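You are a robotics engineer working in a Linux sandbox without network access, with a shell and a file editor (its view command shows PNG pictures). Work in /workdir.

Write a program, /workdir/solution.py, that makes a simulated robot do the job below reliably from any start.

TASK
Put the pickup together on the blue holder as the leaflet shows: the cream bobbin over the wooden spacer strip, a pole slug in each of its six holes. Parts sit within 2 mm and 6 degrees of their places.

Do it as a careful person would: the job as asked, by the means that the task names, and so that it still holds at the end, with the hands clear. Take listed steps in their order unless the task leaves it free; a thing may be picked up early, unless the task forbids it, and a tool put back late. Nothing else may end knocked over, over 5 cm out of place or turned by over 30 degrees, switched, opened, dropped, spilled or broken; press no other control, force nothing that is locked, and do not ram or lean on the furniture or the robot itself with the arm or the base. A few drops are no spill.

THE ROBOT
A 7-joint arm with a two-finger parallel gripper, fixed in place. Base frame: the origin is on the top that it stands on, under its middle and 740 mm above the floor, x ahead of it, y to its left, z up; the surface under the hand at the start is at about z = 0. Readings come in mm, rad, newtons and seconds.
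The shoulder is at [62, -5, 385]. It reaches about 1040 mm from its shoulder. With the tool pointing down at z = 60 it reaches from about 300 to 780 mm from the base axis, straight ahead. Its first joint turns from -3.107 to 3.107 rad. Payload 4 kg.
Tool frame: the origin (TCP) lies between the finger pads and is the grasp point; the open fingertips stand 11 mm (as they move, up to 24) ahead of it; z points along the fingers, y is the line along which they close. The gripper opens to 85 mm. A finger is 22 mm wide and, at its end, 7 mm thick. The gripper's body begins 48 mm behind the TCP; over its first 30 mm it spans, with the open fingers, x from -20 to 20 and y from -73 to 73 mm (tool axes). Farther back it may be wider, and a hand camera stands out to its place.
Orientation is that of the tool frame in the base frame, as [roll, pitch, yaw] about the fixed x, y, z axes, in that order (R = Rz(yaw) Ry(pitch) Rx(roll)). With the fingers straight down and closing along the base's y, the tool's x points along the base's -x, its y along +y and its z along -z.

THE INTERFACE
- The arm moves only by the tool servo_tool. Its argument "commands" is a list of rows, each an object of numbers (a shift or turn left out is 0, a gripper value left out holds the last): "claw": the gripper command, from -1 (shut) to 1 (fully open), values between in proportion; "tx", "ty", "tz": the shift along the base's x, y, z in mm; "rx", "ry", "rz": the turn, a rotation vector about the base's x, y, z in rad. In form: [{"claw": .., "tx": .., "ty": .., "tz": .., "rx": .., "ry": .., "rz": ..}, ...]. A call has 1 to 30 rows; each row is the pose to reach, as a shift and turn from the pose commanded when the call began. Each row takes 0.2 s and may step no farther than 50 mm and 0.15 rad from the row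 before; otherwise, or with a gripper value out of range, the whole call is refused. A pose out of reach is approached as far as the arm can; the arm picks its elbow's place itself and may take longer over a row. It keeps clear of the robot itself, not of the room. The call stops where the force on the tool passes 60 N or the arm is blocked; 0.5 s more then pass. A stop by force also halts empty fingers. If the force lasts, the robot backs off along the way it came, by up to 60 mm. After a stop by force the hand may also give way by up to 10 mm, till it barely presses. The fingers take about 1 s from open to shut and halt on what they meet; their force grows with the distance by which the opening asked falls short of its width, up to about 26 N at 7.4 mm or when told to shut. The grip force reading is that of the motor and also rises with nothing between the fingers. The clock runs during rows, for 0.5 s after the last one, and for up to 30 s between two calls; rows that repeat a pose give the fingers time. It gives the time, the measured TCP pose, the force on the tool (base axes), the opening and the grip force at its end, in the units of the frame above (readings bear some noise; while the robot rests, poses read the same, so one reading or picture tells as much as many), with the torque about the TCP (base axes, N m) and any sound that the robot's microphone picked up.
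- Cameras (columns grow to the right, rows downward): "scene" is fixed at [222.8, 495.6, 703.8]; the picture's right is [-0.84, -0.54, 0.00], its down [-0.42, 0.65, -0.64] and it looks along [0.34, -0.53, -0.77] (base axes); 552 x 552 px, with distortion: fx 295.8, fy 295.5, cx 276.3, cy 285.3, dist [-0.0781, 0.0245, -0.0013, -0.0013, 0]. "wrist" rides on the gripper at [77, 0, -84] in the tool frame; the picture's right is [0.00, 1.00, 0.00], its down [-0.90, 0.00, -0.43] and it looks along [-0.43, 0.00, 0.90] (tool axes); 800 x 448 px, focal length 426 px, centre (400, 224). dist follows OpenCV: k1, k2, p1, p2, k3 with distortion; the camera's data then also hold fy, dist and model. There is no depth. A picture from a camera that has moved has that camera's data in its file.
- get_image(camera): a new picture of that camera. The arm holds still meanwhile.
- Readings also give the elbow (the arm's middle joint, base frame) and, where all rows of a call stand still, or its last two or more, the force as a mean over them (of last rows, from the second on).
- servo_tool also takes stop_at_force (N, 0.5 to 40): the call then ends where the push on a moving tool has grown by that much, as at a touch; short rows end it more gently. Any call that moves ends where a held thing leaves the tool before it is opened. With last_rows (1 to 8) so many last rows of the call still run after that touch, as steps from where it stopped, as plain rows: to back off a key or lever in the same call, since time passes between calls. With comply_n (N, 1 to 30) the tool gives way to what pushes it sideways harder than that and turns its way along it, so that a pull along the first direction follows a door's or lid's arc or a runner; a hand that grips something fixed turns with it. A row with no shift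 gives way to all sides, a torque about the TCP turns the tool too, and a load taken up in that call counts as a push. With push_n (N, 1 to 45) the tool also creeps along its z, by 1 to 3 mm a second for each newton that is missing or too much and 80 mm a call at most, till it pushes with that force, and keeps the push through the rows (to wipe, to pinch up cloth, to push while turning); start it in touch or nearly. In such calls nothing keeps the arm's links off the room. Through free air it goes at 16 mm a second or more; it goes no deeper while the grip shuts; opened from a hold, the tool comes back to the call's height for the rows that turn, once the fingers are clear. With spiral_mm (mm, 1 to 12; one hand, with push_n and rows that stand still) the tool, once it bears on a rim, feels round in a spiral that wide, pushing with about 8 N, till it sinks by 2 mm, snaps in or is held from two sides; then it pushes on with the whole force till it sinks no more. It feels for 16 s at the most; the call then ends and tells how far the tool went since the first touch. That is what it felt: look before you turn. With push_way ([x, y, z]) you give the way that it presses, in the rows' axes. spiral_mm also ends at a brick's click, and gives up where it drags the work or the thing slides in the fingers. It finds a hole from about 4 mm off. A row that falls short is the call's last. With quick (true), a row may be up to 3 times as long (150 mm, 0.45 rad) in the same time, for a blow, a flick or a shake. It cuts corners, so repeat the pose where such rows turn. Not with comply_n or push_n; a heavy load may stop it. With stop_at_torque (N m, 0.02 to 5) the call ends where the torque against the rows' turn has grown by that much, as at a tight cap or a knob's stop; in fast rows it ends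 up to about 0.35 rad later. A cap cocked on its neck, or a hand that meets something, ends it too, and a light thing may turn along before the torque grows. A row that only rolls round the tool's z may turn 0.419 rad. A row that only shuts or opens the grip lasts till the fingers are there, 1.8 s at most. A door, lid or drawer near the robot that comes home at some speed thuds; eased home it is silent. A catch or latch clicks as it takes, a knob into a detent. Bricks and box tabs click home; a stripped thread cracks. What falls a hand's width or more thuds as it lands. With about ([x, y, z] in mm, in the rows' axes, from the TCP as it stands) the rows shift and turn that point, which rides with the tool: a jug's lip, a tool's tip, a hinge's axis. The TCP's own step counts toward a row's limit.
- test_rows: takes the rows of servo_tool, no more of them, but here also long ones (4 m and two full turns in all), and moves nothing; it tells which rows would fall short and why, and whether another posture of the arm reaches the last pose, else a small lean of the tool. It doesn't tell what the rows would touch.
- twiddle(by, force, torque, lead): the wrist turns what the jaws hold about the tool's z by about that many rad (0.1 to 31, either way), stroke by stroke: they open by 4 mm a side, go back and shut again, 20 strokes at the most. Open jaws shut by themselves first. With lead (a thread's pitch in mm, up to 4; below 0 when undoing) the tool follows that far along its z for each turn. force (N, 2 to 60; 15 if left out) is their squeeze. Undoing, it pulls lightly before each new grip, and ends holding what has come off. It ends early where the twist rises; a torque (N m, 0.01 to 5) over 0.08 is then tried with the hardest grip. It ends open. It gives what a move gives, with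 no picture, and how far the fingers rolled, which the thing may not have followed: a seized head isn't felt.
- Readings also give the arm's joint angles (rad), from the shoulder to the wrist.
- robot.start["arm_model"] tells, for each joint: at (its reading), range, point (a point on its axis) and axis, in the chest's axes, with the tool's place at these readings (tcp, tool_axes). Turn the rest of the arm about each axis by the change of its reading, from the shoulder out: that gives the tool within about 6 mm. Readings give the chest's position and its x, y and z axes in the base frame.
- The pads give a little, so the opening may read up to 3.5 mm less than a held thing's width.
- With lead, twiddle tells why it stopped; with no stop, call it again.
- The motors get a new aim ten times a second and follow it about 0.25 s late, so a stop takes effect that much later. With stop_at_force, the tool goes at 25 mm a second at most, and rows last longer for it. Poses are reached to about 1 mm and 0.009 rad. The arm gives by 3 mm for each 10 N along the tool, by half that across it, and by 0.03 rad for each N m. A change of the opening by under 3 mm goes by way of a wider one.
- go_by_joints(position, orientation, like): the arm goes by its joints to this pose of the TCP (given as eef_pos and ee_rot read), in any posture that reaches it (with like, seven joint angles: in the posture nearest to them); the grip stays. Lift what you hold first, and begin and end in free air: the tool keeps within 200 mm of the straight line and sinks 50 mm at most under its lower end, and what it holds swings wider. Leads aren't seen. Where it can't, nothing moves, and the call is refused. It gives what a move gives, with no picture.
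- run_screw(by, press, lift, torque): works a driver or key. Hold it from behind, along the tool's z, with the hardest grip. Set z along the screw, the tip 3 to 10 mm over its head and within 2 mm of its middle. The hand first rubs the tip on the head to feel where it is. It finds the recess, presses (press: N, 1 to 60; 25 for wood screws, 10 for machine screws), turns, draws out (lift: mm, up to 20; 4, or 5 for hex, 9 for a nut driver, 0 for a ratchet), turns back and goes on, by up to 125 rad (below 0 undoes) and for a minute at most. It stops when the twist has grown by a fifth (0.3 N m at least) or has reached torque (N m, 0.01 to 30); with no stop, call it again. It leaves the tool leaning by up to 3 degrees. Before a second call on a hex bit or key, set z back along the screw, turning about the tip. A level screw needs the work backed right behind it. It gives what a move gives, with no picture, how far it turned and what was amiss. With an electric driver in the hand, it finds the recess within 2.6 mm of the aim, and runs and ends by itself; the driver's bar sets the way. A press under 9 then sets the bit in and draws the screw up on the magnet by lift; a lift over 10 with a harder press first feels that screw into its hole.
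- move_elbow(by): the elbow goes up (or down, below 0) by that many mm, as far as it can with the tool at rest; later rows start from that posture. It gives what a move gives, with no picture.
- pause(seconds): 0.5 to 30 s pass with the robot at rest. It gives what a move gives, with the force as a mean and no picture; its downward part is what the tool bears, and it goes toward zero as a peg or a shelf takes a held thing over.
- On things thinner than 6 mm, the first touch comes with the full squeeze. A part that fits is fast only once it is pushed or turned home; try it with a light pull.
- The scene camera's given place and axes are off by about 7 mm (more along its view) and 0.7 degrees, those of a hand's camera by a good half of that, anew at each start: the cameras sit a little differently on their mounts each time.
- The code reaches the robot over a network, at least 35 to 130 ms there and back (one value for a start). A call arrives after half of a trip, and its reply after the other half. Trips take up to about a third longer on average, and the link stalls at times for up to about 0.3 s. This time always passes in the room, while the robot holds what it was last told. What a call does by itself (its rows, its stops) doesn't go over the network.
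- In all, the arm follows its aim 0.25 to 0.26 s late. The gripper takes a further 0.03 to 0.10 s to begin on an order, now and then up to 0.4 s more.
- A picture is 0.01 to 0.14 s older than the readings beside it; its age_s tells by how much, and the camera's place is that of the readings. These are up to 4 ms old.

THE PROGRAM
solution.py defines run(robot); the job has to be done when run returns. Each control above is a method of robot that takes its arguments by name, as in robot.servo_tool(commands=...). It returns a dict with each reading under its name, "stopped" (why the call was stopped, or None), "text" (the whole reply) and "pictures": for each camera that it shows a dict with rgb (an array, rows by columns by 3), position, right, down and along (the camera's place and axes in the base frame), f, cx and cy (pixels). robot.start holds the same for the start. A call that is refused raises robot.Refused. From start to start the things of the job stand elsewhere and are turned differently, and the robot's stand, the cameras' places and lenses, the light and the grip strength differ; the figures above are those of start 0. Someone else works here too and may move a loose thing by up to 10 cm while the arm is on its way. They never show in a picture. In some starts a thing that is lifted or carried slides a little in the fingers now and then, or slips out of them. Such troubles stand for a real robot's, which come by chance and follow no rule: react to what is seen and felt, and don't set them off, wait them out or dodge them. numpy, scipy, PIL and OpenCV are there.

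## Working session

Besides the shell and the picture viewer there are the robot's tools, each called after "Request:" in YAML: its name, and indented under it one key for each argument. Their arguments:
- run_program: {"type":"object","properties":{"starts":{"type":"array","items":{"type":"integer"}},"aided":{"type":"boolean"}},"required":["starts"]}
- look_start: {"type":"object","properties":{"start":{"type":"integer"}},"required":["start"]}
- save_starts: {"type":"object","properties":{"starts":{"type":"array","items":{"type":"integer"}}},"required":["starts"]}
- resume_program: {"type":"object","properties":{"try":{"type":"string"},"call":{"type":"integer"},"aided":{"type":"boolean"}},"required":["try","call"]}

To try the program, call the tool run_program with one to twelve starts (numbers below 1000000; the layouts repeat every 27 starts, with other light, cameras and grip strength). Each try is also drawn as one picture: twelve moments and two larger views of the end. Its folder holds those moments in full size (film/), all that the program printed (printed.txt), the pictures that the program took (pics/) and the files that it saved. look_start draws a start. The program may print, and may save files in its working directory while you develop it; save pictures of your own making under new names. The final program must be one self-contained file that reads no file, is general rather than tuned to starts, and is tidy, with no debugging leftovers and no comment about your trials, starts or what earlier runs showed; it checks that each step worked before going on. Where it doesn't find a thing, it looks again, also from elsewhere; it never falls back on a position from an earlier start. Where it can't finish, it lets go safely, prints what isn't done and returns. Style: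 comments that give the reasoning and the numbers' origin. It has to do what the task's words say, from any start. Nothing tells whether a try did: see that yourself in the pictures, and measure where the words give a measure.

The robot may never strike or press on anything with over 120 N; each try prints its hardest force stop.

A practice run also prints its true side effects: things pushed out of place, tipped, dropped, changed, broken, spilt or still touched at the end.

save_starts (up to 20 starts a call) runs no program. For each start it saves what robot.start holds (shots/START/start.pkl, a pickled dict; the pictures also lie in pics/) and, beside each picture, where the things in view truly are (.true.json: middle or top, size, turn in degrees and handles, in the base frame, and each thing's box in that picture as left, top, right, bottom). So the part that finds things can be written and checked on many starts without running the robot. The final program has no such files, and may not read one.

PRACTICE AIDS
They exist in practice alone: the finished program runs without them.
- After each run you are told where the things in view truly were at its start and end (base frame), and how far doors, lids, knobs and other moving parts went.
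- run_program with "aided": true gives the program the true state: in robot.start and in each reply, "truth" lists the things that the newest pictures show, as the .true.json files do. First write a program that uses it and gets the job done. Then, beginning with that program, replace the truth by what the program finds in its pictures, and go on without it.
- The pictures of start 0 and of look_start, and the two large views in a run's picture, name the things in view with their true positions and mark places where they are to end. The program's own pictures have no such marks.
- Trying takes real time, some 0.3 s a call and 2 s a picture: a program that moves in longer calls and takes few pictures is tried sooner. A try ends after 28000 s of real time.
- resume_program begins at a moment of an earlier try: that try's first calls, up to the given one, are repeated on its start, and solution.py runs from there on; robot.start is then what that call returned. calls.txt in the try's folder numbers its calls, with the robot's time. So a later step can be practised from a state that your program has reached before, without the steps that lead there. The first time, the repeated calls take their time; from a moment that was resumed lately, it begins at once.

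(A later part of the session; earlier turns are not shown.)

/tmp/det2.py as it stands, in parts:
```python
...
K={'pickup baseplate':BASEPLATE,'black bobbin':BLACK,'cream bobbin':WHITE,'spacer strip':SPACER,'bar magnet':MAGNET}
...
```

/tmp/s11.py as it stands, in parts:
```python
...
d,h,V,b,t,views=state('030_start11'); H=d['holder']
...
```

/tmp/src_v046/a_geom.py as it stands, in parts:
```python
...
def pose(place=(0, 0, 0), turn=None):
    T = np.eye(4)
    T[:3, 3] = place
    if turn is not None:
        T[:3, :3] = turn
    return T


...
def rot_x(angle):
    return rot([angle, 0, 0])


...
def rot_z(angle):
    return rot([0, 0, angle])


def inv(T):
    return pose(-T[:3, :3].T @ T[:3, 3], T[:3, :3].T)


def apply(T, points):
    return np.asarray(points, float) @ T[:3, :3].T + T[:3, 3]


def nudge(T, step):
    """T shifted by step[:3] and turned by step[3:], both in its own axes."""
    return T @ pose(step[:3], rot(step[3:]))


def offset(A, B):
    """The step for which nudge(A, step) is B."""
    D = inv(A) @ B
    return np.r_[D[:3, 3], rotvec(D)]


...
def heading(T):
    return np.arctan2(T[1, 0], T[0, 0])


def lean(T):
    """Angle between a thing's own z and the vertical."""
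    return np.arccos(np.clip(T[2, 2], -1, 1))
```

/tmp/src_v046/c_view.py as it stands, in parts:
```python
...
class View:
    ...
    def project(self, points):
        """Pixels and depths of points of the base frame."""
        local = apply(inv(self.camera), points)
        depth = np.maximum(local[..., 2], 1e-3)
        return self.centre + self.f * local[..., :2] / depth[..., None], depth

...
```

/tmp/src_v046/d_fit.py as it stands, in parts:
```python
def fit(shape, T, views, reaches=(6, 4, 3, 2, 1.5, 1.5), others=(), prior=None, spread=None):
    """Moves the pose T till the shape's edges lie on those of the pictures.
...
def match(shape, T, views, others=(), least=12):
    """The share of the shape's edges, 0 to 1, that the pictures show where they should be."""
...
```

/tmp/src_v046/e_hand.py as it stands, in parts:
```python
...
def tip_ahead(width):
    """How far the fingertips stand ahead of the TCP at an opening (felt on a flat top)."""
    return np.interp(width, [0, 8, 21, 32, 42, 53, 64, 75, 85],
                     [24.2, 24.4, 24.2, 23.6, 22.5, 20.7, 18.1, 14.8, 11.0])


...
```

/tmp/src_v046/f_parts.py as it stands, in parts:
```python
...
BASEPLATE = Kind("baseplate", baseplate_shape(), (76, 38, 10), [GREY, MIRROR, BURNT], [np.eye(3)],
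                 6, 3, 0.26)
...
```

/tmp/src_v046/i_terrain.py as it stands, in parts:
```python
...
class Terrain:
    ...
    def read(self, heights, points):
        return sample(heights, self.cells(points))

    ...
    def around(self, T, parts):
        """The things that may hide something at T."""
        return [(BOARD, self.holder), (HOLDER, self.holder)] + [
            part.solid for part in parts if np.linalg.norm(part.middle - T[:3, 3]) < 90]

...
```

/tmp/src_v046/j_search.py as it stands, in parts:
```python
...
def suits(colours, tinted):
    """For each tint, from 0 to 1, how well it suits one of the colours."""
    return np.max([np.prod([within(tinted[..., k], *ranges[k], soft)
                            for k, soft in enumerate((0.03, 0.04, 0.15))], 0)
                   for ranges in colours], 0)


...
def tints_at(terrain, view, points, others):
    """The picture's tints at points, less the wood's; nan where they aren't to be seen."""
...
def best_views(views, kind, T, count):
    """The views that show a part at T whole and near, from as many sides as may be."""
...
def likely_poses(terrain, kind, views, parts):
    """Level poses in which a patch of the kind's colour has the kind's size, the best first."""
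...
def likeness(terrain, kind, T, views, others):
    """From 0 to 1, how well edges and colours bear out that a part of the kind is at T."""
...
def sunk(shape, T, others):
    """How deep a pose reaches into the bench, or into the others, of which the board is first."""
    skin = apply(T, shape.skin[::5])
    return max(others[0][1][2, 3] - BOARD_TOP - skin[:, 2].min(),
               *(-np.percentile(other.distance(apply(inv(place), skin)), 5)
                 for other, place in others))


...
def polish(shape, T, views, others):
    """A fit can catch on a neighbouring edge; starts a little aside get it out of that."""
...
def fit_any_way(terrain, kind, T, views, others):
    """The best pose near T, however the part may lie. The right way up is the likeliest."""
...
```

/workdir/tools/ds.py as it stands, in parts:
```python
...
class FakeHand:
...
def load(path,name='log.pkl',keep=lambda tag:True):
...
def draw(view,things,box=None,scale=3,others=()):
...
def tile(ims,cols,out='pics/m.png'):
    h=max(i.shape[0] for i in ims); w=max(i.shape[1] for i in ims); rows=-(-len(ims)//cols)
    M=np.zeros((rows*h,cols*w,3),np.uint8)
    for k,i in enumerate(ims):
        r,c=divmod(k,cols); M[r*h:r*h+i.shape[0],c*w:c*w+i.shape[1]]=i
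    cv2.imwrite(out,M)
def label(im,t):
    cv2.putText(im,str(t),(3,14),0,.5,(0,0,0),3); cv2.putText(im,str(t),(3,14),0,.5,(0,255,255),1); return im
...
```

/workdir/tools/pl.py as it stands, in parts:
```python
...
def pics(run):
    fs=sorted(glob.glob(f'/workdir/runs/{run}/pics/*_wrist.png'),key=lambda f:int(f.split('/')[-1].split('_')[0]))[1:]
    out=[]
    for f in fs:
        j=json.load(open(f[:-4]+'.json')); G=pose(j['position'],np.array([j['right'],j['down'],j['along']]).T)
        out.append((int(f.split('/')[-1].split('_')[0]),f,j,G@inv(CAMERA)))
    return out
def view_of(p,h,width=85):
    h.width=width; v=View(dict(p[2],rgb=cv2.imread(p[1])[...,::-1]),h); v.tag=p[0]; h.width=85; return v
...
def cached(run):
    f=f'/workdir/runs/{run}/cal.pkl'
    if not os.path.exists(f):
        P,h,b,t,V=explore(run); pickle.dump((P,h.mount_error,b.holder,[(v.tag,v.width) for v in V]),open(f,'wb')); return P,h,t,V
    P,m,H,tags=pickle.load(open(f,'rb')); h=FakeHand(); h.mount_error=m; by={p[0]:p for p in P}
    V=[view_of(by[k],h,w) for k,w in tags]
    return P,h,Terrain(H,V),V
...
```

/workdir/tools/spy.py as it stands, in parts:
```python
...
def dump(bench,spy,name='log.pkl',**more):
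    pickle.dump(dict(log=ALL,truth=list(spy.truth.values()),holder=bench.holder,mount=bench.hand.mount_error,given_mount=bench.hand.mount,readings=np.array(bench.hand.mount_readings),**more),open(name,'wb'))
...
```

View /workdir/pics/m.png

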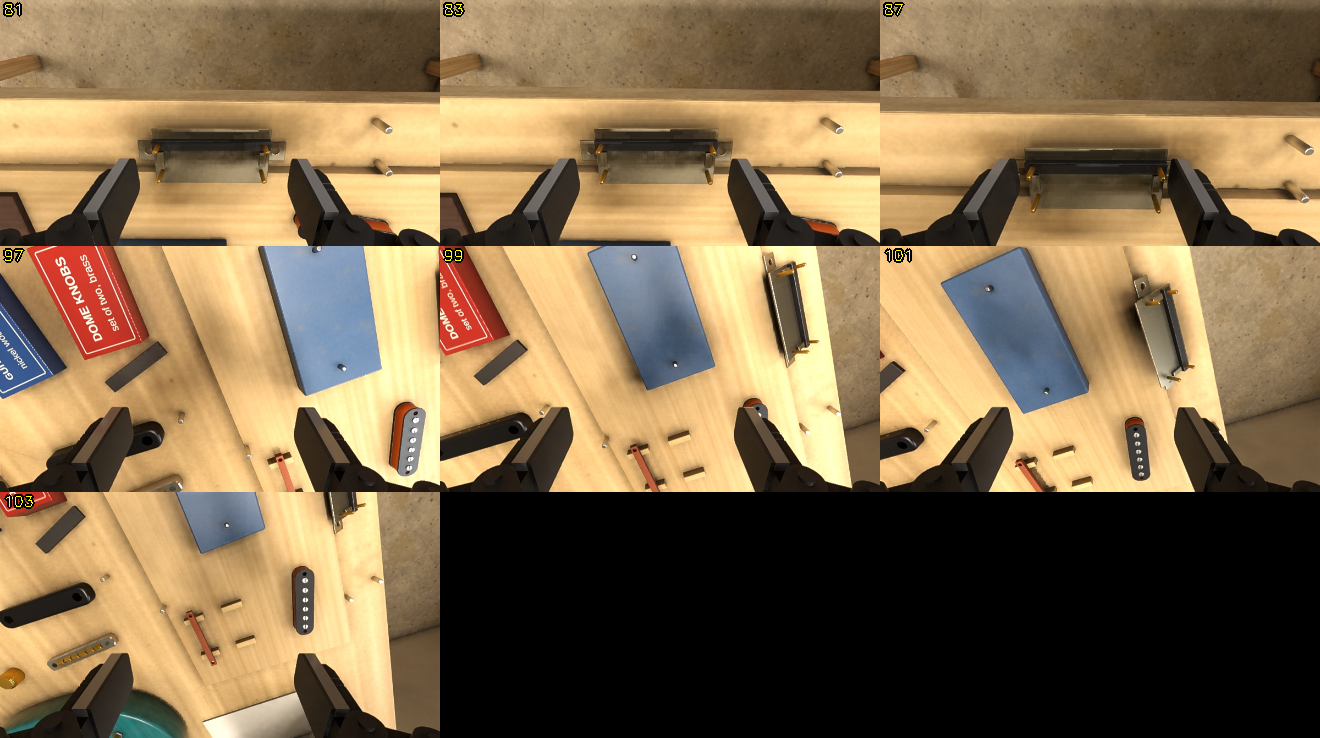

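```bash
cd /workdir && cat src/i_terrain.py | sed -n 1,170p; cat > /tmp/a.py <<'E'
exec(open('/workdir/tools/pl.py').read())
P,h,t,V=cached('047_start1042')
c=np.array([566,491,19.])
for p in P:
    e=np.array(p[2]['position']); d=c-e; n=np.linalg.norm(d)
    if p[0]>90 and d@p[2]['along']/n>0.9 and n<230: print(p[0],round(n),end='; ')
print([p[0] for p in P])
E
timeout 500 python3 /tmp/a.py
```

```text
# ---------------------------------------------------------------------------------------------
# A height map of the bench, in the holder's frame, for the fingers to find their way down.
# ---------------------------------------------------------------------------------------------

FRONT_EDGE = -134.0   # of the bench, in the holder's y; beyond it the pictures show the floor


def tints(image):
    """Red over green, green over blue, and green, as logarithms: shade leaves the first two."""
    red, green, blue = np.moveaxis(np.log(image + 0.03), -1, 0)
    return np.stack([red - green, green - blue, green], -1)


def within(values, low, high, soft):
    """1 between low and high, falling to 0 at soft beyond them."""
    return np.clip(1 + np.minimum(values - low, high - values) / soft, 0, 1)


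def gather(views, image_of, points):
    """Sums images of the views at points; gives the sums and how many views show each point."""
    total, seen = np.zeros((2, *points.shape[:-1]), np.float32)
    for view in views:
        pixels, shown = view.shows(points)
        if shown.any():
            total[shown] += sample(image_of(view), pixels[shown])
            seen += shown
    return total, seen


class Terrain:
    """Knows the board by its model, and other things by where no bare bench is to be seen."""

    CORNER, SIZE = np.array([-340, -200]), (520, 760)   # cells of 1 mm: rows along y, columns x
    LEVELS = np.array([1.5, 4, 7, 10, 14, 18, 23, 30, 38, 46])

    def __init__(self, holder, views):
        self.holder = holder
        self.ground, self.clutter = np.zeros((2, *self.SIZE), np.float32)
        rows, columns = np.mgrid[:self.SIZE[0]:2, :self.SIZE[1]:2]
        self.grid = apply(holder, np.dstack([columns, rows, 0 * rows]) + [*self.CORNER, 0])
        self.build_ground([])
        self.on_bench = rows + self.CORNER[1] > FRONT_EDGE
        # Most of the board is bare, so that the median there is the tint of wood in this light.
        board = apply(holder, [(x, y, 0) for x in range(-200, 80, 10) for y in range(-85, 90, 10)])
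        seen = [(view, view.project(board)[0]) for view in views]
        colours = np.vstack([sample(view.image, pixels[view.inside(pixels)])
                             for view, pixels in seen])
        self.wood = np.median(tints(colours), 0)
        # In very bright light the wood's red is cut off at the camera's limit, but not in shade.
        warm = colours[(colours[:, 2] < 0.9 * colours[:, 1]) & (colours[:, 0] > 0.3)]
        shaded = warm[warm[:, 0] <= max(0.93, np.percentile(warm[:, 0], 10))]
        self.cut_off = np.median(tints(shaded), 0) - np.median(tints(warm), 0)
        self.cut_off[2] = 0
        self.carve(views, holder[:3, 3], 600)

    def build_ground(self, parts):
        """The ground is what is fixed: bench, board, holder and the parts seated on it."""
        self.ground[:] = 0
        for solid in [(BOARD, self.holder), (HOLDER, self.holder)] + [
                part.solid for part in parts if part.seated]:
            self.stamp(self.ground, *solid)
        self.grid[..., 2] = self.ground[::2, ::2]

    def gap_under(self, shape, T):
        """How far a level thing's underside is over the ground that would bear it."""
        points = apply(T, shape.skin)
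        points = points[points[:, 2] < points[:, 2].min() + 0.5]
        return points[:, 2].min() - np.percentile(self.read(self.ground, points), 90)

    def cells(self, points):
        return apply(inv(self.holder), points)[..., :2] - self.CORNER

    def read(self, heights, points):
        return sample(heights, self.cells(points))

    def on_holder(self, points):
        return self.read(self.ground, points) > BOARD_TOP + HOLDER_TOP / 2

    def on_pickup(self, point):
        return self.read(self.ground, point) > BOARD_TOP + HOLDER_TOP + 6

    def outline(self, points, grow=0.0):
        """The cells under the convex hull of points."""
        mask = np.zeros(self.SIZE, np.uint8)
        hull = cv2.convexHull(np.round(16 * self.cells(points)).astype(np.int32))
        cv2.fillConvexPoly(mask, hull, 1, shift=4)
        if grow:
            cv2.polylines(mask, [hull], True, 1, int(2 * grow), shift=4)
        return mask > 0

    def stamp(self, heights, shape, T):
        for corners in shape.prisms:
            corners = apply(T, corners)
            under = self.outline(corners)
            heights[under] = np.maximum(heights[under], corners[:, 2].max())

    def beside_wood(self, colours):
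        """Tints as they differ from the wood's; darker colours are compared with shaded wood."""
        return tints(colours) - self.wood - within(colours[..., :1], 0, 0.85, 0.1) * self.cut_off

    def tinted(self, view):
        return self.beside_wood(cv2.GaussianBlur(view.image, (0, 0), 0.8))

    def over_bench(self, view, columns=None, rows=None):
        """False for the pixels (of all, if none are given) that look past the bench's edge."""
        edge = apply(self.holder, [(x, FRONT_EDGE + 1, -BOARD_TOP) for x in (100, 0)])
        normal = np.cross(*(edge - view.eye)) @ view.camera[:3, :3]
        if columns is None:
            rows, columns = np.ogrid[:view.size[1], :view.size[0]]
        return (normal[0] * (columns - view.centre[0]) + normal[1] * (rows - view.centre[1])
                + normal[2] * view.f > 0)

    def around(self, T, parts):
        """The things that may hide something at T."""
        return [(BOARD, self.holder), (HOLDER, self.holder)] + [
            part.solid for part in parts if np.linalg.norm(part.middle - T[:3, 3]) < 90]

    def bare(self, view):
        """For each pixel, from 0 to 1, how surely it shows wood, the flat mailer or the floor."""
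        if view.bare is None:
            red, yellow, light = np.moveaxis(self.tinted(view), 2, 0)
            # Where the red channel is near its limit, it tells too little red.
            red = np.where(view.image[..., 0] > 0.9, np.maximum(red, 0), red)
            wood = (within(red, -0.04, 0.1, 0.03) * within(yellow, -0.06, 0.16, 0.04)
                    * within(light, -0.9, 1, 0.2))
            mailer = within(red, -0.7, -0.48, 0.06) * within(yellow, -0.06, 0.05, 0.03)
            view.bare = np.max([wood, mailer, ~self.over_bench(view)], 0).astype(np.float32)
        return view.bare

    def carve(self, views, middle, radius):
        """A point in the air is free if some picture shows bare ground behind it.

        A thing stands on the ground, so that its height is that of the lowest free point.
        """
        # The rack and the holder are not of wood, and only parts lie on them.
        todo = ((np.linalg.norm(self.grid[..., :2] - middle[:2], axis=2) < radius)
                & (self.grid[..., 2] < self.holder[2, 3] + 1) & self.on_bench)
        heights = np.full(todo.shape, np.nan, np.float32)
        for level in self.LEVELS:
            air = self.grid[todo] + level * UP
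            free, seen = gather(views, self.bare, air)
            free = free > np.minimum(1.2, 0.35 * seen)
            if level == self.LEVELS[0]:
                heights[todo] = np.where(free, 0, np.where(seen >= 2, air[:, 2], np.nan))
                todo[todo] = ~free & (seen >= 2)
            else:
                heights[todo] = air[:, 2]
                todo[todo] = ~free
        heights = np.where(np.isnan(heights), self.clutter[::2, ::2], heights)
        # Shiny things mirror the wood here and there, which leaves holes in them.
        self.clutter = ndimage.grey_closing(heights, 3).repeat(2, 0).repeat(2, 1)

    def clear(self, part):
        """Forgets what was seen where a part lay."""
        self.clutter[self.outline(apply(part.pose, part.kind.shape.skin), 2.5)] = 0

    def easel(self):
        """The leaflet's easel as a shape and its pose, from its white foot; None if not seen."""
        # It reaches in from the map's left, before the guitar. Parts that touch it are narrower
        # than the opening, and its print leaves holes.
        labels, _ = ndimage.label(ndimage.binary_opening(self.clutter[:300, :135] > 0,
                                                         np.ones((41, 21))))
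        rows, columns = np.nonzero(np.isin(labels, labels[:, 15]) & (labels > 0))
        if len(rows) < 2000:
            return None
        corner = self.CORNER + [columns.max(), rows.min()]
        return EASEL, self.holder @ pose([*corner, -BOARD_TOP], np.roll(np.eye(3), 1, 0))
101 186; 106 220; 156 165; 158 164; 163 141; 165 138; 169 124; 182 188; 186 228; 288 230; 299 186; 328 228; 330 212; 390 213; 392 227; 401 193; 430 202; 432 218; 498 209; 500 185; [2, 4, 7, 9, 12, 14, 17, 22, 24, 29, 32, 34, 36, 38, 41, 43, 46, 48, 50, 52, 55, 57, 60, 62, 64, 66, 69, 72, 74, 76, 81, 83, 87, 97, 99, 101, 103, 106, 108, 110, 112, 114, 117, 119, 121, 123, 125, 127, 130, 132, 134, 136, 138, 140, 143, 145, 147, 149, 151, 153, 156, 158, 160, 163, 165, 169, 178, 180, 182, 184, 186, 189, 191, 193, 195, 198, 200, 202, 204, 206, 208, 210, 212, 215, 217, 219, 221, 223, 225, 227, 229, 231, 233, 236, 238, 240, 242, 244, 246, 248, 250, 252, 254, 256, 259, 261, 263, 265, 267, 269, 271, 273, 275, 277, 280, 282, 284, 286, 288, 290, 292, 295, 297, 299, 301, 303, 305, 307, 309, 311, 313, 315, 318, 320, 322, 324, 326, 328, 330, 332, 334, 336, 339, 341, 343, 345, 347, 349, 351, 353, 355, 357, 359, 361, 363, 365, 368, 370, 372, 374, 376, 378, 380, 382, 384, 386, 388, 390, 392, 394, 397, 399, 401, 403, 405, 407, 409, 411, 413, 415, 417, 419, 422, 424, 426, 428, 430, 432, 434, 436, 438, 441, 443, 445, 447, 449, 452, 454, 456, 458, 461, 463, 465, 467, 469, 471, 473, 475, 477, 479, 481, 483, 486, 488, 490, 492, 494, 496, 498, 500, 502]
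```

```bash
cd /workdir && cat > /tmp/a.py <<'E'
exec(open('/workdir/tools/pl.py').read())
P,h,t,V=cached('047_start1042')
c=np.array([566,491,19.]); K=BASEPLATE
by={p[0]:p for p in P}
near=[view_of(by[k],h) for k in (101,106,156,158,182,299,401)]
others=t.around(pose(c),[])
# true pose by many starts
res=[]
for yaw in (0,np.pi):
  for roll in (0.9,1.1,1.3,-0.9,-1.1,-1.3):
    R=rot_z(yaw)@rot_x(roll); S=pose(c-R@[0,0,10.5],R)
    T=fit(K.shape,S,near,(9,7,5,4,3,2,1.5),others); res.append((match(K.shape,T,near,others),T))
res.sort(key=lambda r:-r[0]); T0=polish(K.shape,res[0][1],near,others)
print('true',match(K.shape,T0,near,others),apply(T0,[0,0,10.5]),np.degrees(lean(T0)),T0[:3,:3],'like',likeness(t,K,T0,near,others),'sunk',sunk(K.shape,T0,others))
pickle.dump(T0,open('/tmp/T1042.pkl','wb'))
for v in near:
    pts=apply(T0,K.middle+K.size*np.array([(x,y,z) for x in np.linspace(-.4,.4,11) for y in (-.3,.3) for z in (0,.4)]))
    tt=tints_at(t,v,pts,others); print(v.tag,np.nanmedian(tt,0),np.nanmean(suits(K.tints,tt)),match(K.shape,T0,[v],others))
tile([label(draw(v,[(K.shape,T0)],(v.project(c[None])[0][0],(160,220)),2),v.tag) for v in near],4)
for lo,hi in ((97,114),(117,154),(178,215)):
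    W=[view_of(p,h) for p in P if lo<=p[0]<=hi]
    print('views',lo,hi)
    for T in likely_poses(t,K,W,[]):
        d=np.linalg.norm((apply(T,K.middle)-c)[:2])
        if d<40:
            nv=best_views(W,K,T,5); F=fit_any_way(t,K,T,nv,others)
            print('  near',apply(T,K.middle),np.degrees(heading(T)),[v.tag for v in nv],offset(T0,F),likeness(t,K,F,nv,others),likeness(t,K,T0,nv,others))
        else: print('  far',apply(T,K.middle))
E
timeout 500 python3 /tmp/a.py
```

```text
true 0.3094272354252385 [566.03 490.14  17.95] 72.4879231156922 [[-1.   -0.01 -0.  ]
 [ 0.   -0.3   0.95]
 [-0.01  0.95  0.3 ]] like 0.2177498926457606 sunk 0.30609728372891176
101 [-0.11 -0.19 -0.28] 0.9100229 0.072843499147181
106 [-0.1  -0.15 -0.49] 0.97670704 0.06734482217783694
156 [ 0.05 -0.03 -0.07] 0.04304227 0.09200801435305145
158 [-0.11 -0.17 -0.27] 0.9318182 0.0514517341370755
182 [ 0.04  0.01 -0.65] 0.25832936 0.6324131332392205
299 [ 0.04  0.01 -0.62] 0.16048223 0.6122715278394496
401 [-0.01 -0.08 -0.64] 0.5330745 0.5892909680987887
views 97 114
  near [557.96 500.41   5.  ] -179.97896821013433 [101, 99, 108, 112, 110] [  7.09 -11.73  22.26  -2.19  -0.    -0.  ] 0.15461124933475665 0.07811911486146336
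  far [661.98 440.45  13.13]
  far [510.05 256.39   5.  ]
  far [788.02 316.49   5.  ]
  far [786.01 344.49   5.  ]
  far [467.95 518.38   5.  ]
  far [784.   372.49   5.  ]
  far [739.95 506.48   5.  ]
views 117 154
  far [655.98 442.45  13.13]
  far [357.96 490.34  13.13]
  near [561.96 488.41  13.13] -179.97896821013433 [147, 138, 149, 145, 140] [  8.46 -12.35   5.04  -0.59  -0.     0.01] 0.5075566764361653 0.1226862728503335
  far [465.96 494.38  13.13]
  far [512.05 248.39   5.  ]
  far [768.05 244.49   5.  ]
  far [785.98 446.49   5.  ]
  near [535.96 500.4    5.  ] -179.97896821013433 [147, 149, 138, 140, 145] [27.64  4.13 22.92 -0.06  2.41 -1.96] 0.16223476275236098 0.12268627285033352
views 178 215
  far [659.98 440.45  13.13]
  far [357.96 490.34  13.13]
  far [512.05 248.39   5.  ]
  far [783.98 426.49   5.  ]
  far [790.02 312.5    5.  ]
  far [785.99 396.49   5.  ]
  far [686.11  76.46   5.  ]
  far [790.01 342.5    5.  ]
```

View /workdir/pics/m.png

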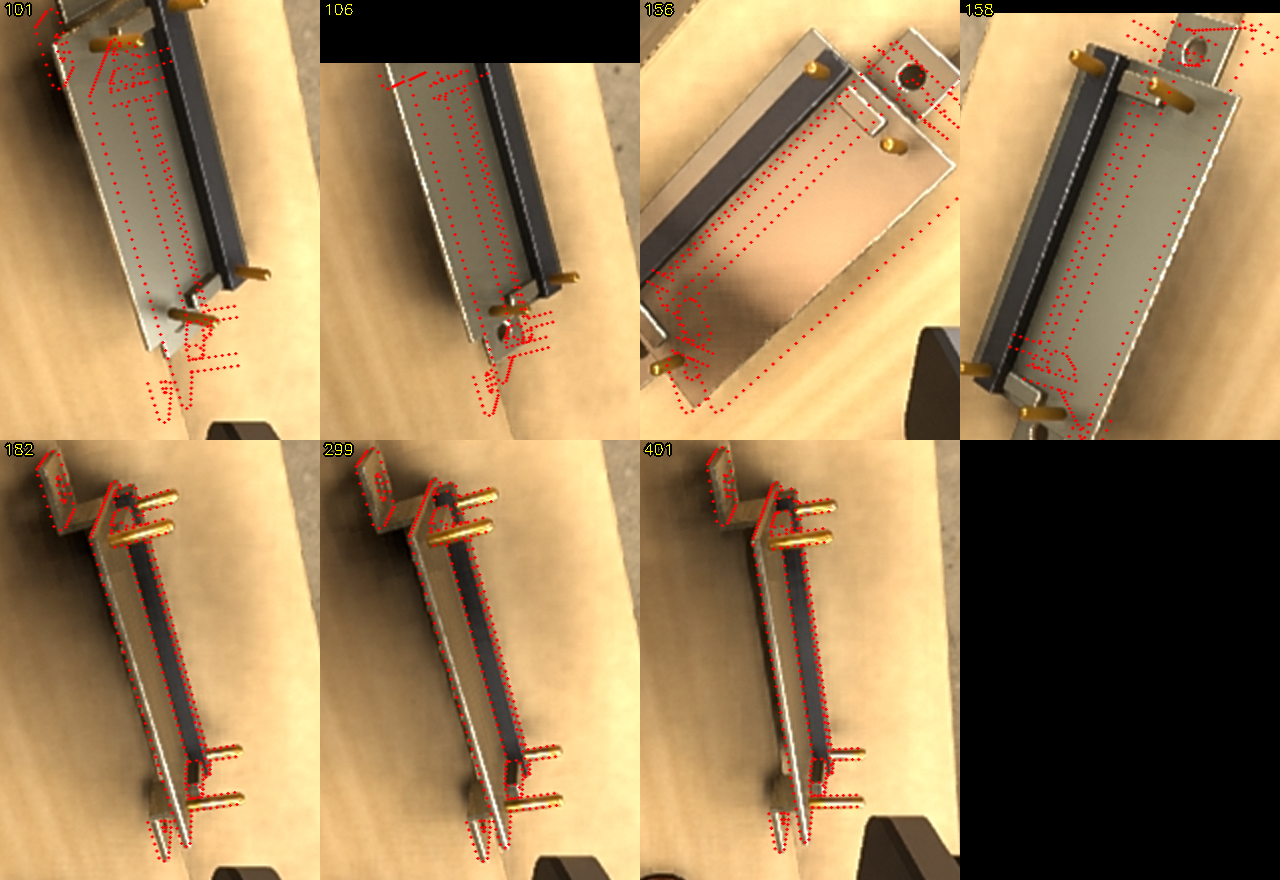

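```bash
cd /workdir && cat > /tmp/a.py <<'E'
exec(open('/workdir/tools/pl.py').read())
P,h,t,V=cached('047_start1042')
c=np.array([566,497,16.]); K=BASEPLATE
by={p[0]:p for p in P}
T0=pickle.load(open('/tmp/T1042.pkl','rb'))
near=[view_of(by[k],h) for k in (156,158,160)]
others=t.around(pose(c),[])
T1=polish(K.shape,fit(K.shape,nudge(T0,[8.46,-12.35,5.04,-0.59,0,0]),near,(6,4,3,2),others),near,others)
print(match(K.shape,T1,near,others),apply(T1,[0,0,10.5]),np.degrees(lean(T1)),T1[:3,:3])
pickle.dump(T1,open('/tmp/T1042b.pkl','wb'))
ims=[]
for k in (163,165,169,178):
    p=by[k]; v=view_of(p,h); print(k,p[3][:3,3].round(1),'z',p[3][:3,2].round(2),'y',p[3][:3,1].round(2), 'in plate',apply(inv(T1),apply(v.tool,[0,0,tip_ahead(80)])))
    ims.append(label(draw(v,[(K.shape,T1)],((400,260),(600,376)),1),k))
tile(ims,2)
E
timeout 500 python3 /tmp/a.py; sed -n 134,156p runs/047_start1042/calls.txt | tr '\n' ';'; cat src/e_hand.py
```

```text
0.6602233549469037 [557.65 495.3   12.48] 38.09278437635815 [[-1.    0.    0.  ]
 [-0.   -0.79  0.62]
 [ 0.    0.62  0.79]]
163 [557.  492.5  50.2] z [-0.   -0.01 -1.  ] y [ 1.  0. -0.] in plate [ 0.74 17.57 28.27]
165 [557.2 491.   48.5] z [-0.   -0.01 -1.  ] y [ 1.  0. -0.] in plate [ 0.59 17.76 26.01]
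169 [556.8 492.   29.3] z [-0.   -0.01 -1.  ] y [ 1.  0. -0.] in plate [ 0.9   5.13 11.51]
178 [539.5 302.7  90.3] z [-0.09  0.08 -0.99] y [0.36 0.93 0.05] in plate [ 19.6  190.77 -56.55]
134 201.0 s servo_tool;135 201.1 s get_image;136 202.4 s servo_tool;137 202.5 s get_image;138 203.7 s servo_tool;139 203.8 s get_image;140 207.3 s servo_tool;141 210.7 s servo_tool;142 210.8 s get_image;143 211.6 s servo_tool;144 211.7 s get_image;145 212.5 s servo_tool;146 214.9 s servo_tool;147 215.0 s get_image;148 216.7 s servo_tool;149 218.5 s servo_tool;150 219.5 s servo_tool;151 220.5 s servo_tool;152 221.8 s servo_tool;153 223.7 s servo_tool;154 226.5 s servo_tool;155 226.6 s get_image;156 227.8 s servo_tool;

# ---------------------------------------------------------------------------------------------
# The arm and its hand.
# ---------------------------------------------------------------------------------------------

# The hand camera's usual place in the tool frame, as the pictures' data give it.
CAMERA = pose([76.85, 0, -85.3], rot_y(np.radians(-25.5)) @ rot_z(np.pi / 2))
# From arm_model: shoulder, lengths of upper arm and forearm, wrist joint to TCP.
SHOULDER = np.array([60.0, 0.0, 385.0])
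UPPER_ARM, FOREARM, WRIST = 421.0, 314.0, 309.5
POINT_DOWN = np.diag([-1.0, 1.0, -1.0])
OPEN = 85.0


class Setback(Exception):
    """A step didn't work out."""


def tip_ahead(width):
    """How far the fingertips stand ahead of the TCP at an opening (felt on a flat top)."""
    return np.interp(width, [0, 8, 21, 32, 42, 53, 64, 75, 85],
                     [24.2, 24.4, 24.2, 23.6, 22.5, 20.7, 18.1, 14.8, 11.0])


def gripper_shape(width):
    """Pads, fingers and links in the tool frame, outlined from the hand camera's pictures."""
    shape, tip, inner = Shape(), tip_ahead(width), width / 2
    for s in (1, -1):
        shape.box((-11.3, 11.3), (s * (inner - 0.4), s * (inner + 7.5)), (tip - 38, tip + 0.4))
        shape.box((-11, 11), (s * (inner + 7), s * (inner + 14)), (tip - 20, tip - 6), 0, 0)
        shape.box((-13, 13), (s * (inner + 2), s * (inner + 20)), (tip - 48, tip - 18), 0, 0)
        shape.box((-20, 20), (s * (inner + 1), s * 75), (tip - 75, tip - 40), 0, 0)
    return shape


def shut_fingers():
    """The outer edges of the fingertips' light faces, weighted to count more than all else."""
    shape = Shape(0.5)
    for y in (5.7, -5.7):
        shape.line((11.5, y, 4), (11.5, y, 18), (1, 0, 0), (1, 0, 0), 30, 0)
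    return shape


SHUT_FINGERS = shut_fingers()


def tool_turn(yaw, tilt=(0.0, 0.0)):
    """The tool turned by yaw about the vertical, then tilted by a level rotation vector."""
    return rot([*tilt, 0]) @ rot_z(yaw) @ POINT_DOWN


def yaw_and_tilt(T):
    tilt = swing(-UP, T[:3, 2])
    return heading(tilt.T @ T[:3, :3] @ POINT_DOWN), rotvec(tilt)[:2]


def wrist_of(T):
    return T[:3, 3] - WRIST * T[:3, 2] - SHOULDER


def bearing(T):
    """The direction from the shoulder to the wrist, seen from above."""
    wrist = wrist_of(T)
    return np.arctan2(wrist[1], wrist[0])


def spin_of(T):
    """About the last joint's angle: 0 with the camera away from the robot, +-pi toward it."""
    return wrap(yaw_and_tilt(T)[0] - bearing(T) + np.pi)


def reachable(T, spare=12.0):
    """Whether the arm gets there with so many mm of its length to spare."""
    wrist = wrist_of(T)
    far = np.linalg.norm(wrist)
    if not 250 + spare < far < UPPER_ARM + FOREARM - spare:
        return False
    bend = np.arccos((far ** 2 + FOREARM ** 2 - UPPER_ARM ** 2) / (2 * far * FOREARM))
    forearm = rot(unit(np.cross(UP, wrist)) * bend) @ wrist / far
    return forearm @ T[:3, 2] > np.cos(1.95)   # the sixth joint ends at 2.04 rad


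def way(A, B, pace=40.0, laps=0):
    """Poses from A to B, one for each row, eased in and out; laps are full turns on top."""
    (yaw, tilt), (_, tilt_b) = yaw_and_tilt(A), yaw_and_tilt(B)
    turn = wrap(spin_of(B) - spin_of(A)) + wrap(bearing(B) - bearing(A)) + 2 * np.pi * laps
    shift = B[:3, 3] - A[:3, 3]
    count = int(np.ceil(max(np.linalg.norm(shift) / pace, abs(turn) / 0.115, 1e-6)))
    while True:
        share = np.arange(count + 1) / count
        share -= 0.2 * np.sin(2 * np.pi * share) / (2 * np.pi)
        poses = [pose(A[:3, 3] + s * shift, tool_turn(yaw + s * turn, tilt + s * (tilt_b - tilt)))
                 for s in share]
        # A row may turn by 0.15 rad.
        most = max(np.linalg.norm(offset(*pair)[3:]) for pair in zip(poses, poses[1:]))
        if most < 0.14:
            return poses[1:]
        count = int(count * most / 0.14) + 1


def shifted(T, shift):
    return pose(T[:3, 3] + shift, T[:3, :3])


class Hand:
    """Moves the tool to poses of the base frame and keeps the newest readings."""

    def __init__(self, robot):
        self.robot = robot
        self.mount, self.mount_error = CAMERA, np.eye(4)
        self.mount_readings = []
        self.read(robot.start)

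    def read(self, reply):
        self.pose = pose(reply["eef_pos"], Rotation.from_euler("xyz", reply["ee_rot"]).as_matrix())
        self.joints = np.array(reply["joint angles"], float)
        self.width = reply["width"]
        self.stopped = reply["stopped"]
        self.reply = reply

    def look(self):
        view = View(self.robot.get_image(camera="wrist")["pictures"]["wrist"], self)
        # The camera's given place on the tool can be 4 mm from the usual one; its axes are the
        # same. Each reading of the tool's place tells it to 0.2 mm.
        axes = view.given[:3, :3] @ CAMERA[:3, :3].T
        self.mount_readings.append((view.given[:3, 3] - self.reply["eef_pos"]) @ axes)
        self.mount = pose(np.median(self.mount_readings, 0), CAMERA[:3, :3])
        self.pose = view.tool
        return view

    def spin_at(self, T):
        """About the last joint's angle at T, if it turns the short way from here."""
        return self.joints[6] + wrap(spin_of(T) - spin_of(self.pose))

    def rows(self, poses):
        steps = [np.r_[T[:3, 3] - self.pose[:3, 3], rotvec(T[:3, :3] @ self.pose[:3, :3].T)]
                 for T in poses]
        return [dict(zip(("tx", "ty", "tz", "rx", "ry", "rz"), map(float, step)))
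                for step in steps]

    def servo(self, rows, **options):
        try:
            self.read(self.robot.servo_tool(commands=rows, **options))
        except self.robot.Refused as refusal:
            raise Setback(str(refusal)) from refusal

    def follow(self, poses, tend_elbow=True):
        """Through free air along the poses. Tells whether the tool got to the last one."""
        while poses:
            # Rows are turns from the call's start, so that one call has to stay under half a turn.
            poses = way(self.pose, poses[0], 48) + poses[1:]
            count = int(np.ceil(len(poses) / np.ceil(len(poses) / 21)))
            ahead, poses = poses[:count], poses[count:]
            self.servo(self.rows(ahead))
            miss = offset(self.pose, ahead[-1])
            if self.stopped or np.linalg.norm(miss[:3]) > 5 or np.linalg.norm(miss[3:]) > 0.03:
                return False
            if tend_elbow:
                self.lift_elbow()
        return True

    def go(self, T, pace=40.0):
        return self.follow(way(self.pose, T, pace), False)

    def feel(self, shift, step=1.0, force=2.5):
        """Moves by a shift in short rows till the tool touches something; tells whether it did.

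        A plain call draws a fresh offset of about 0.5 mm; a complying one keeps the last.
        """
        count = max(1, int(round(np.linalg.norm(shift) / step)))
        for part in np.array_split(np.arange(count), -(-count // 30)):
            poses = [shifted(self.pose, np.multiply(shift, (k + 1) / count))
                     for k in range(len(part))]
            self.servo(self.rows(poses), stop_at_force=force, comply_n=15)
            if self.stopped:
                return True
        return False

    def rub(self, shift, force=4.0):
        """Draws the tool along by a level shift while it presses down."""
        count = int(np.linalg.norm(shift) / 1.5) + 1
        shares = np.r_[0, 0, np.arange(1, count + 1) / count, 1, 1, 1]
        self.servo(self.rows([shifted(self.pose, share * shift) for share in shares]), push_n=force)

    def grip(self, width):
        claw = float(np.clip(width / (OPEN / 2) - 1, -1, 1))
        self.servo([{"claw": claw}])

    def lift_elbow(self):
        """Left to itself, the elbow drifts sideways and down, to where the leaflets stand."""
        wrist = wrist_of(self.pose)
        far = np.linalg.norm(wrist)
        along = (UPPER_ARM ** 2 - FOREARM ** 2 + far ** 2) / (2 * far)
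        most = np.sqrt(max(UPPER_ARM ** 2 - along ** 2, 0)) * np.hypot(*wrist[:2]) / far
        now = self.reply["elbow"][2] - SHOULDER[2] - along * wrist[2] / far
        if now < 0.6 * most - 15:
            print(f"  elbow {now:.0f} of {most:.0f}", self.joints.round(1))  # DEV
            with suppress(self.robot.Refused):
                self.read(self.robot.move_elbow(by=float(0.9 * most - now)))

    def untwist(self):
        """Takes the arm by its joints to a posture like the one it began in; the tool stays."""
        like = np.array(self.robot.start["joint angles"], float)
        like[0] += bearing(self.pose) - np.arctan2(*self.robot.start["eef_pos"][1::-1])
        like[6] = spin_of(self.pose)
        with suppress(self.robot.Refused):
            self.read(self.robot.go_by_joints(
                position=self.pose[:3, 3].tolist(), like=like.tolist(),
                orientation=Rotation.from_matrix(self.pose[:3, :3]).as_euler("xyz").tolist()))
```

View /workdir/pics/m.png

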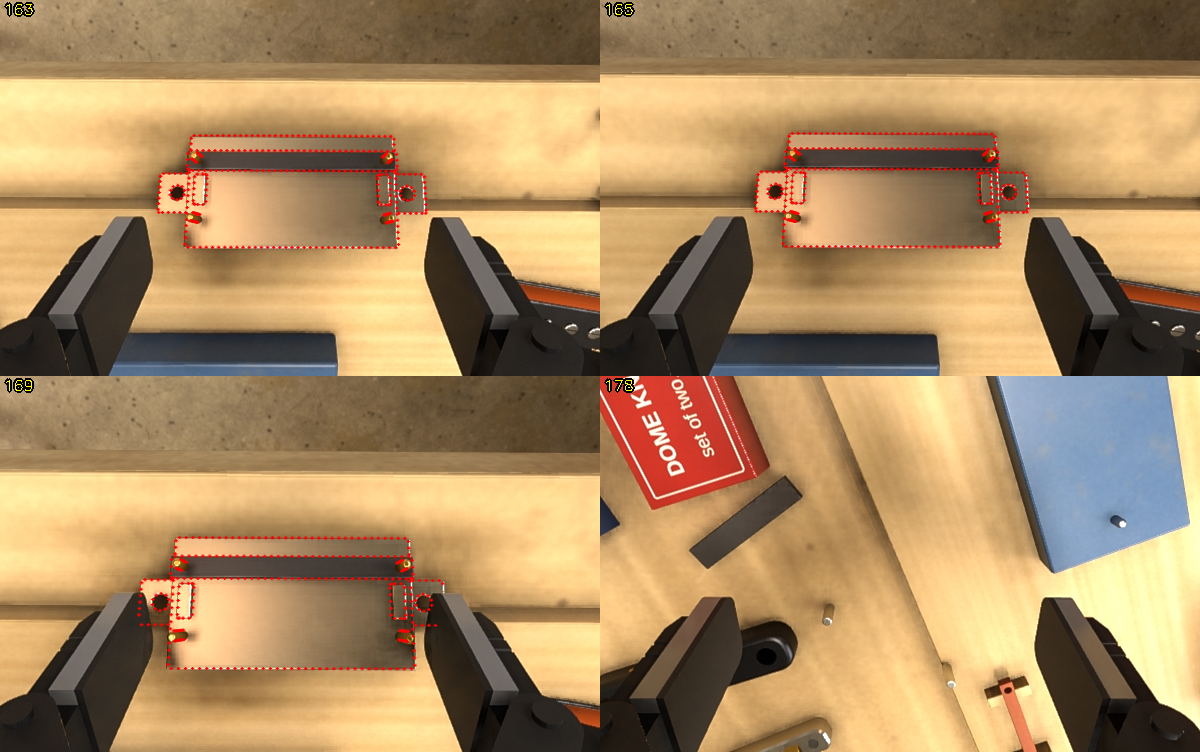

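```bash
cd /workdir && cat > /tmp/a.py <<'E'
exec(open('/workdir/tools/pl.py').read())
ims=[]
for run in ('047_start1045','047_start1046'):
    P=pics(run); h=FakeHand(); c=np.array([515,190,8.]); got=[]
    for p in P:
        R=np.array([p[2]['right'],p[2]['down'],p[2]['along']]); L=(c-np.array(p[2]['position']))@R.T
        px=np.array([400,224])+p[2]['f']*L[:2]/L[2]
        if L[2]>0 and 40<px[0]<760 and 20<px[1]<330: got.append(p)
    print(run,[p[0] for p in got])
    sel=[got[int(i)] for i in np.linspace(0,len(got)-1,12)]
    for p in sel:
        R=np.array([p[2]['right'],p[2]['down'],p[2]['along']])
        y,x=np.mgrid[-100:100,-100:100]*0.9
        Q=np.dstack([c[0]+x,c[1]-y,0*x+8]); L=(Q-np.array(p[2]['position']))@R.T
        u,v=400+p[2]['f']*L[...,0]/L[...,2],224+p[2]['f']*L[...,1]/L[...,2]
        ims.append(label(cv2.remap(cv2.imread(p[1]),u.astype('f4'),v.astype('f4'),1),f'{run[-4:]} {p[0]}'))
tile(ims,6)
E
timeout 500 python3 /tmp/a.py
```

```text
047_start1045 [2, 32, 34, 48, 50, 123, 258, 260, 262, 266, 268, 335, 346, 393, 468, 497, 499, 543, 545, 547, 554, 556, 559, 653]
047_start1046 [32, 34, 48, 50, 130, 254, 256, 258, 329, 357, 363, 365, 477, 649]
```

View /workdir/pics/m.png

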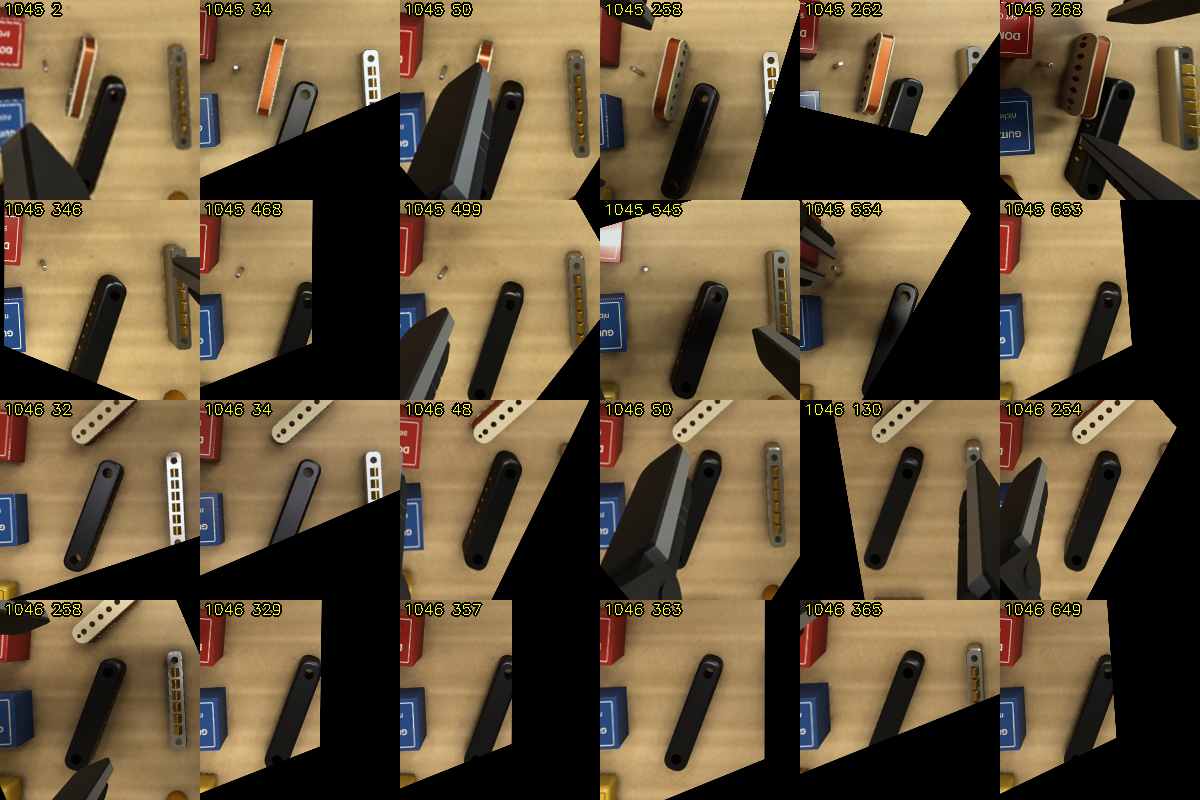

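```bash
cd /workdir && cat > /tmp/a.py <<'E'
exec(open('/workdir/tools/pl.py').read())
P=pics('046_start1034'); h=FakeHand(); c=np.array([630,507,13.]); ims=[]
for p in P:
    if p[0]>330: break
    R=np.array([p[2]['right'],p[2]['down'],p[2]['along']]); L=(c-np.array(p[2]['position']))@R.T
    px=np.array([400,224])+p[2]['f']*L[:2]/L[2]
    tip=apply(p[3],[0,0,20])
    if (0<L[2]<260 and 40<px[0]<760 and 20<px[1]<400) or (p[0]>70 and tip[2]<55):
        ims.append(label(cv2.resize(cv2.imread(p[1]),None,fx=.27,fy=.27,interpolation=cv2.INTER_AREA),p[0]))
print(len(ims)); tile(ims[:48],6)
E
timeout 500 python3 /tmp/a.py
```

```text
51
```

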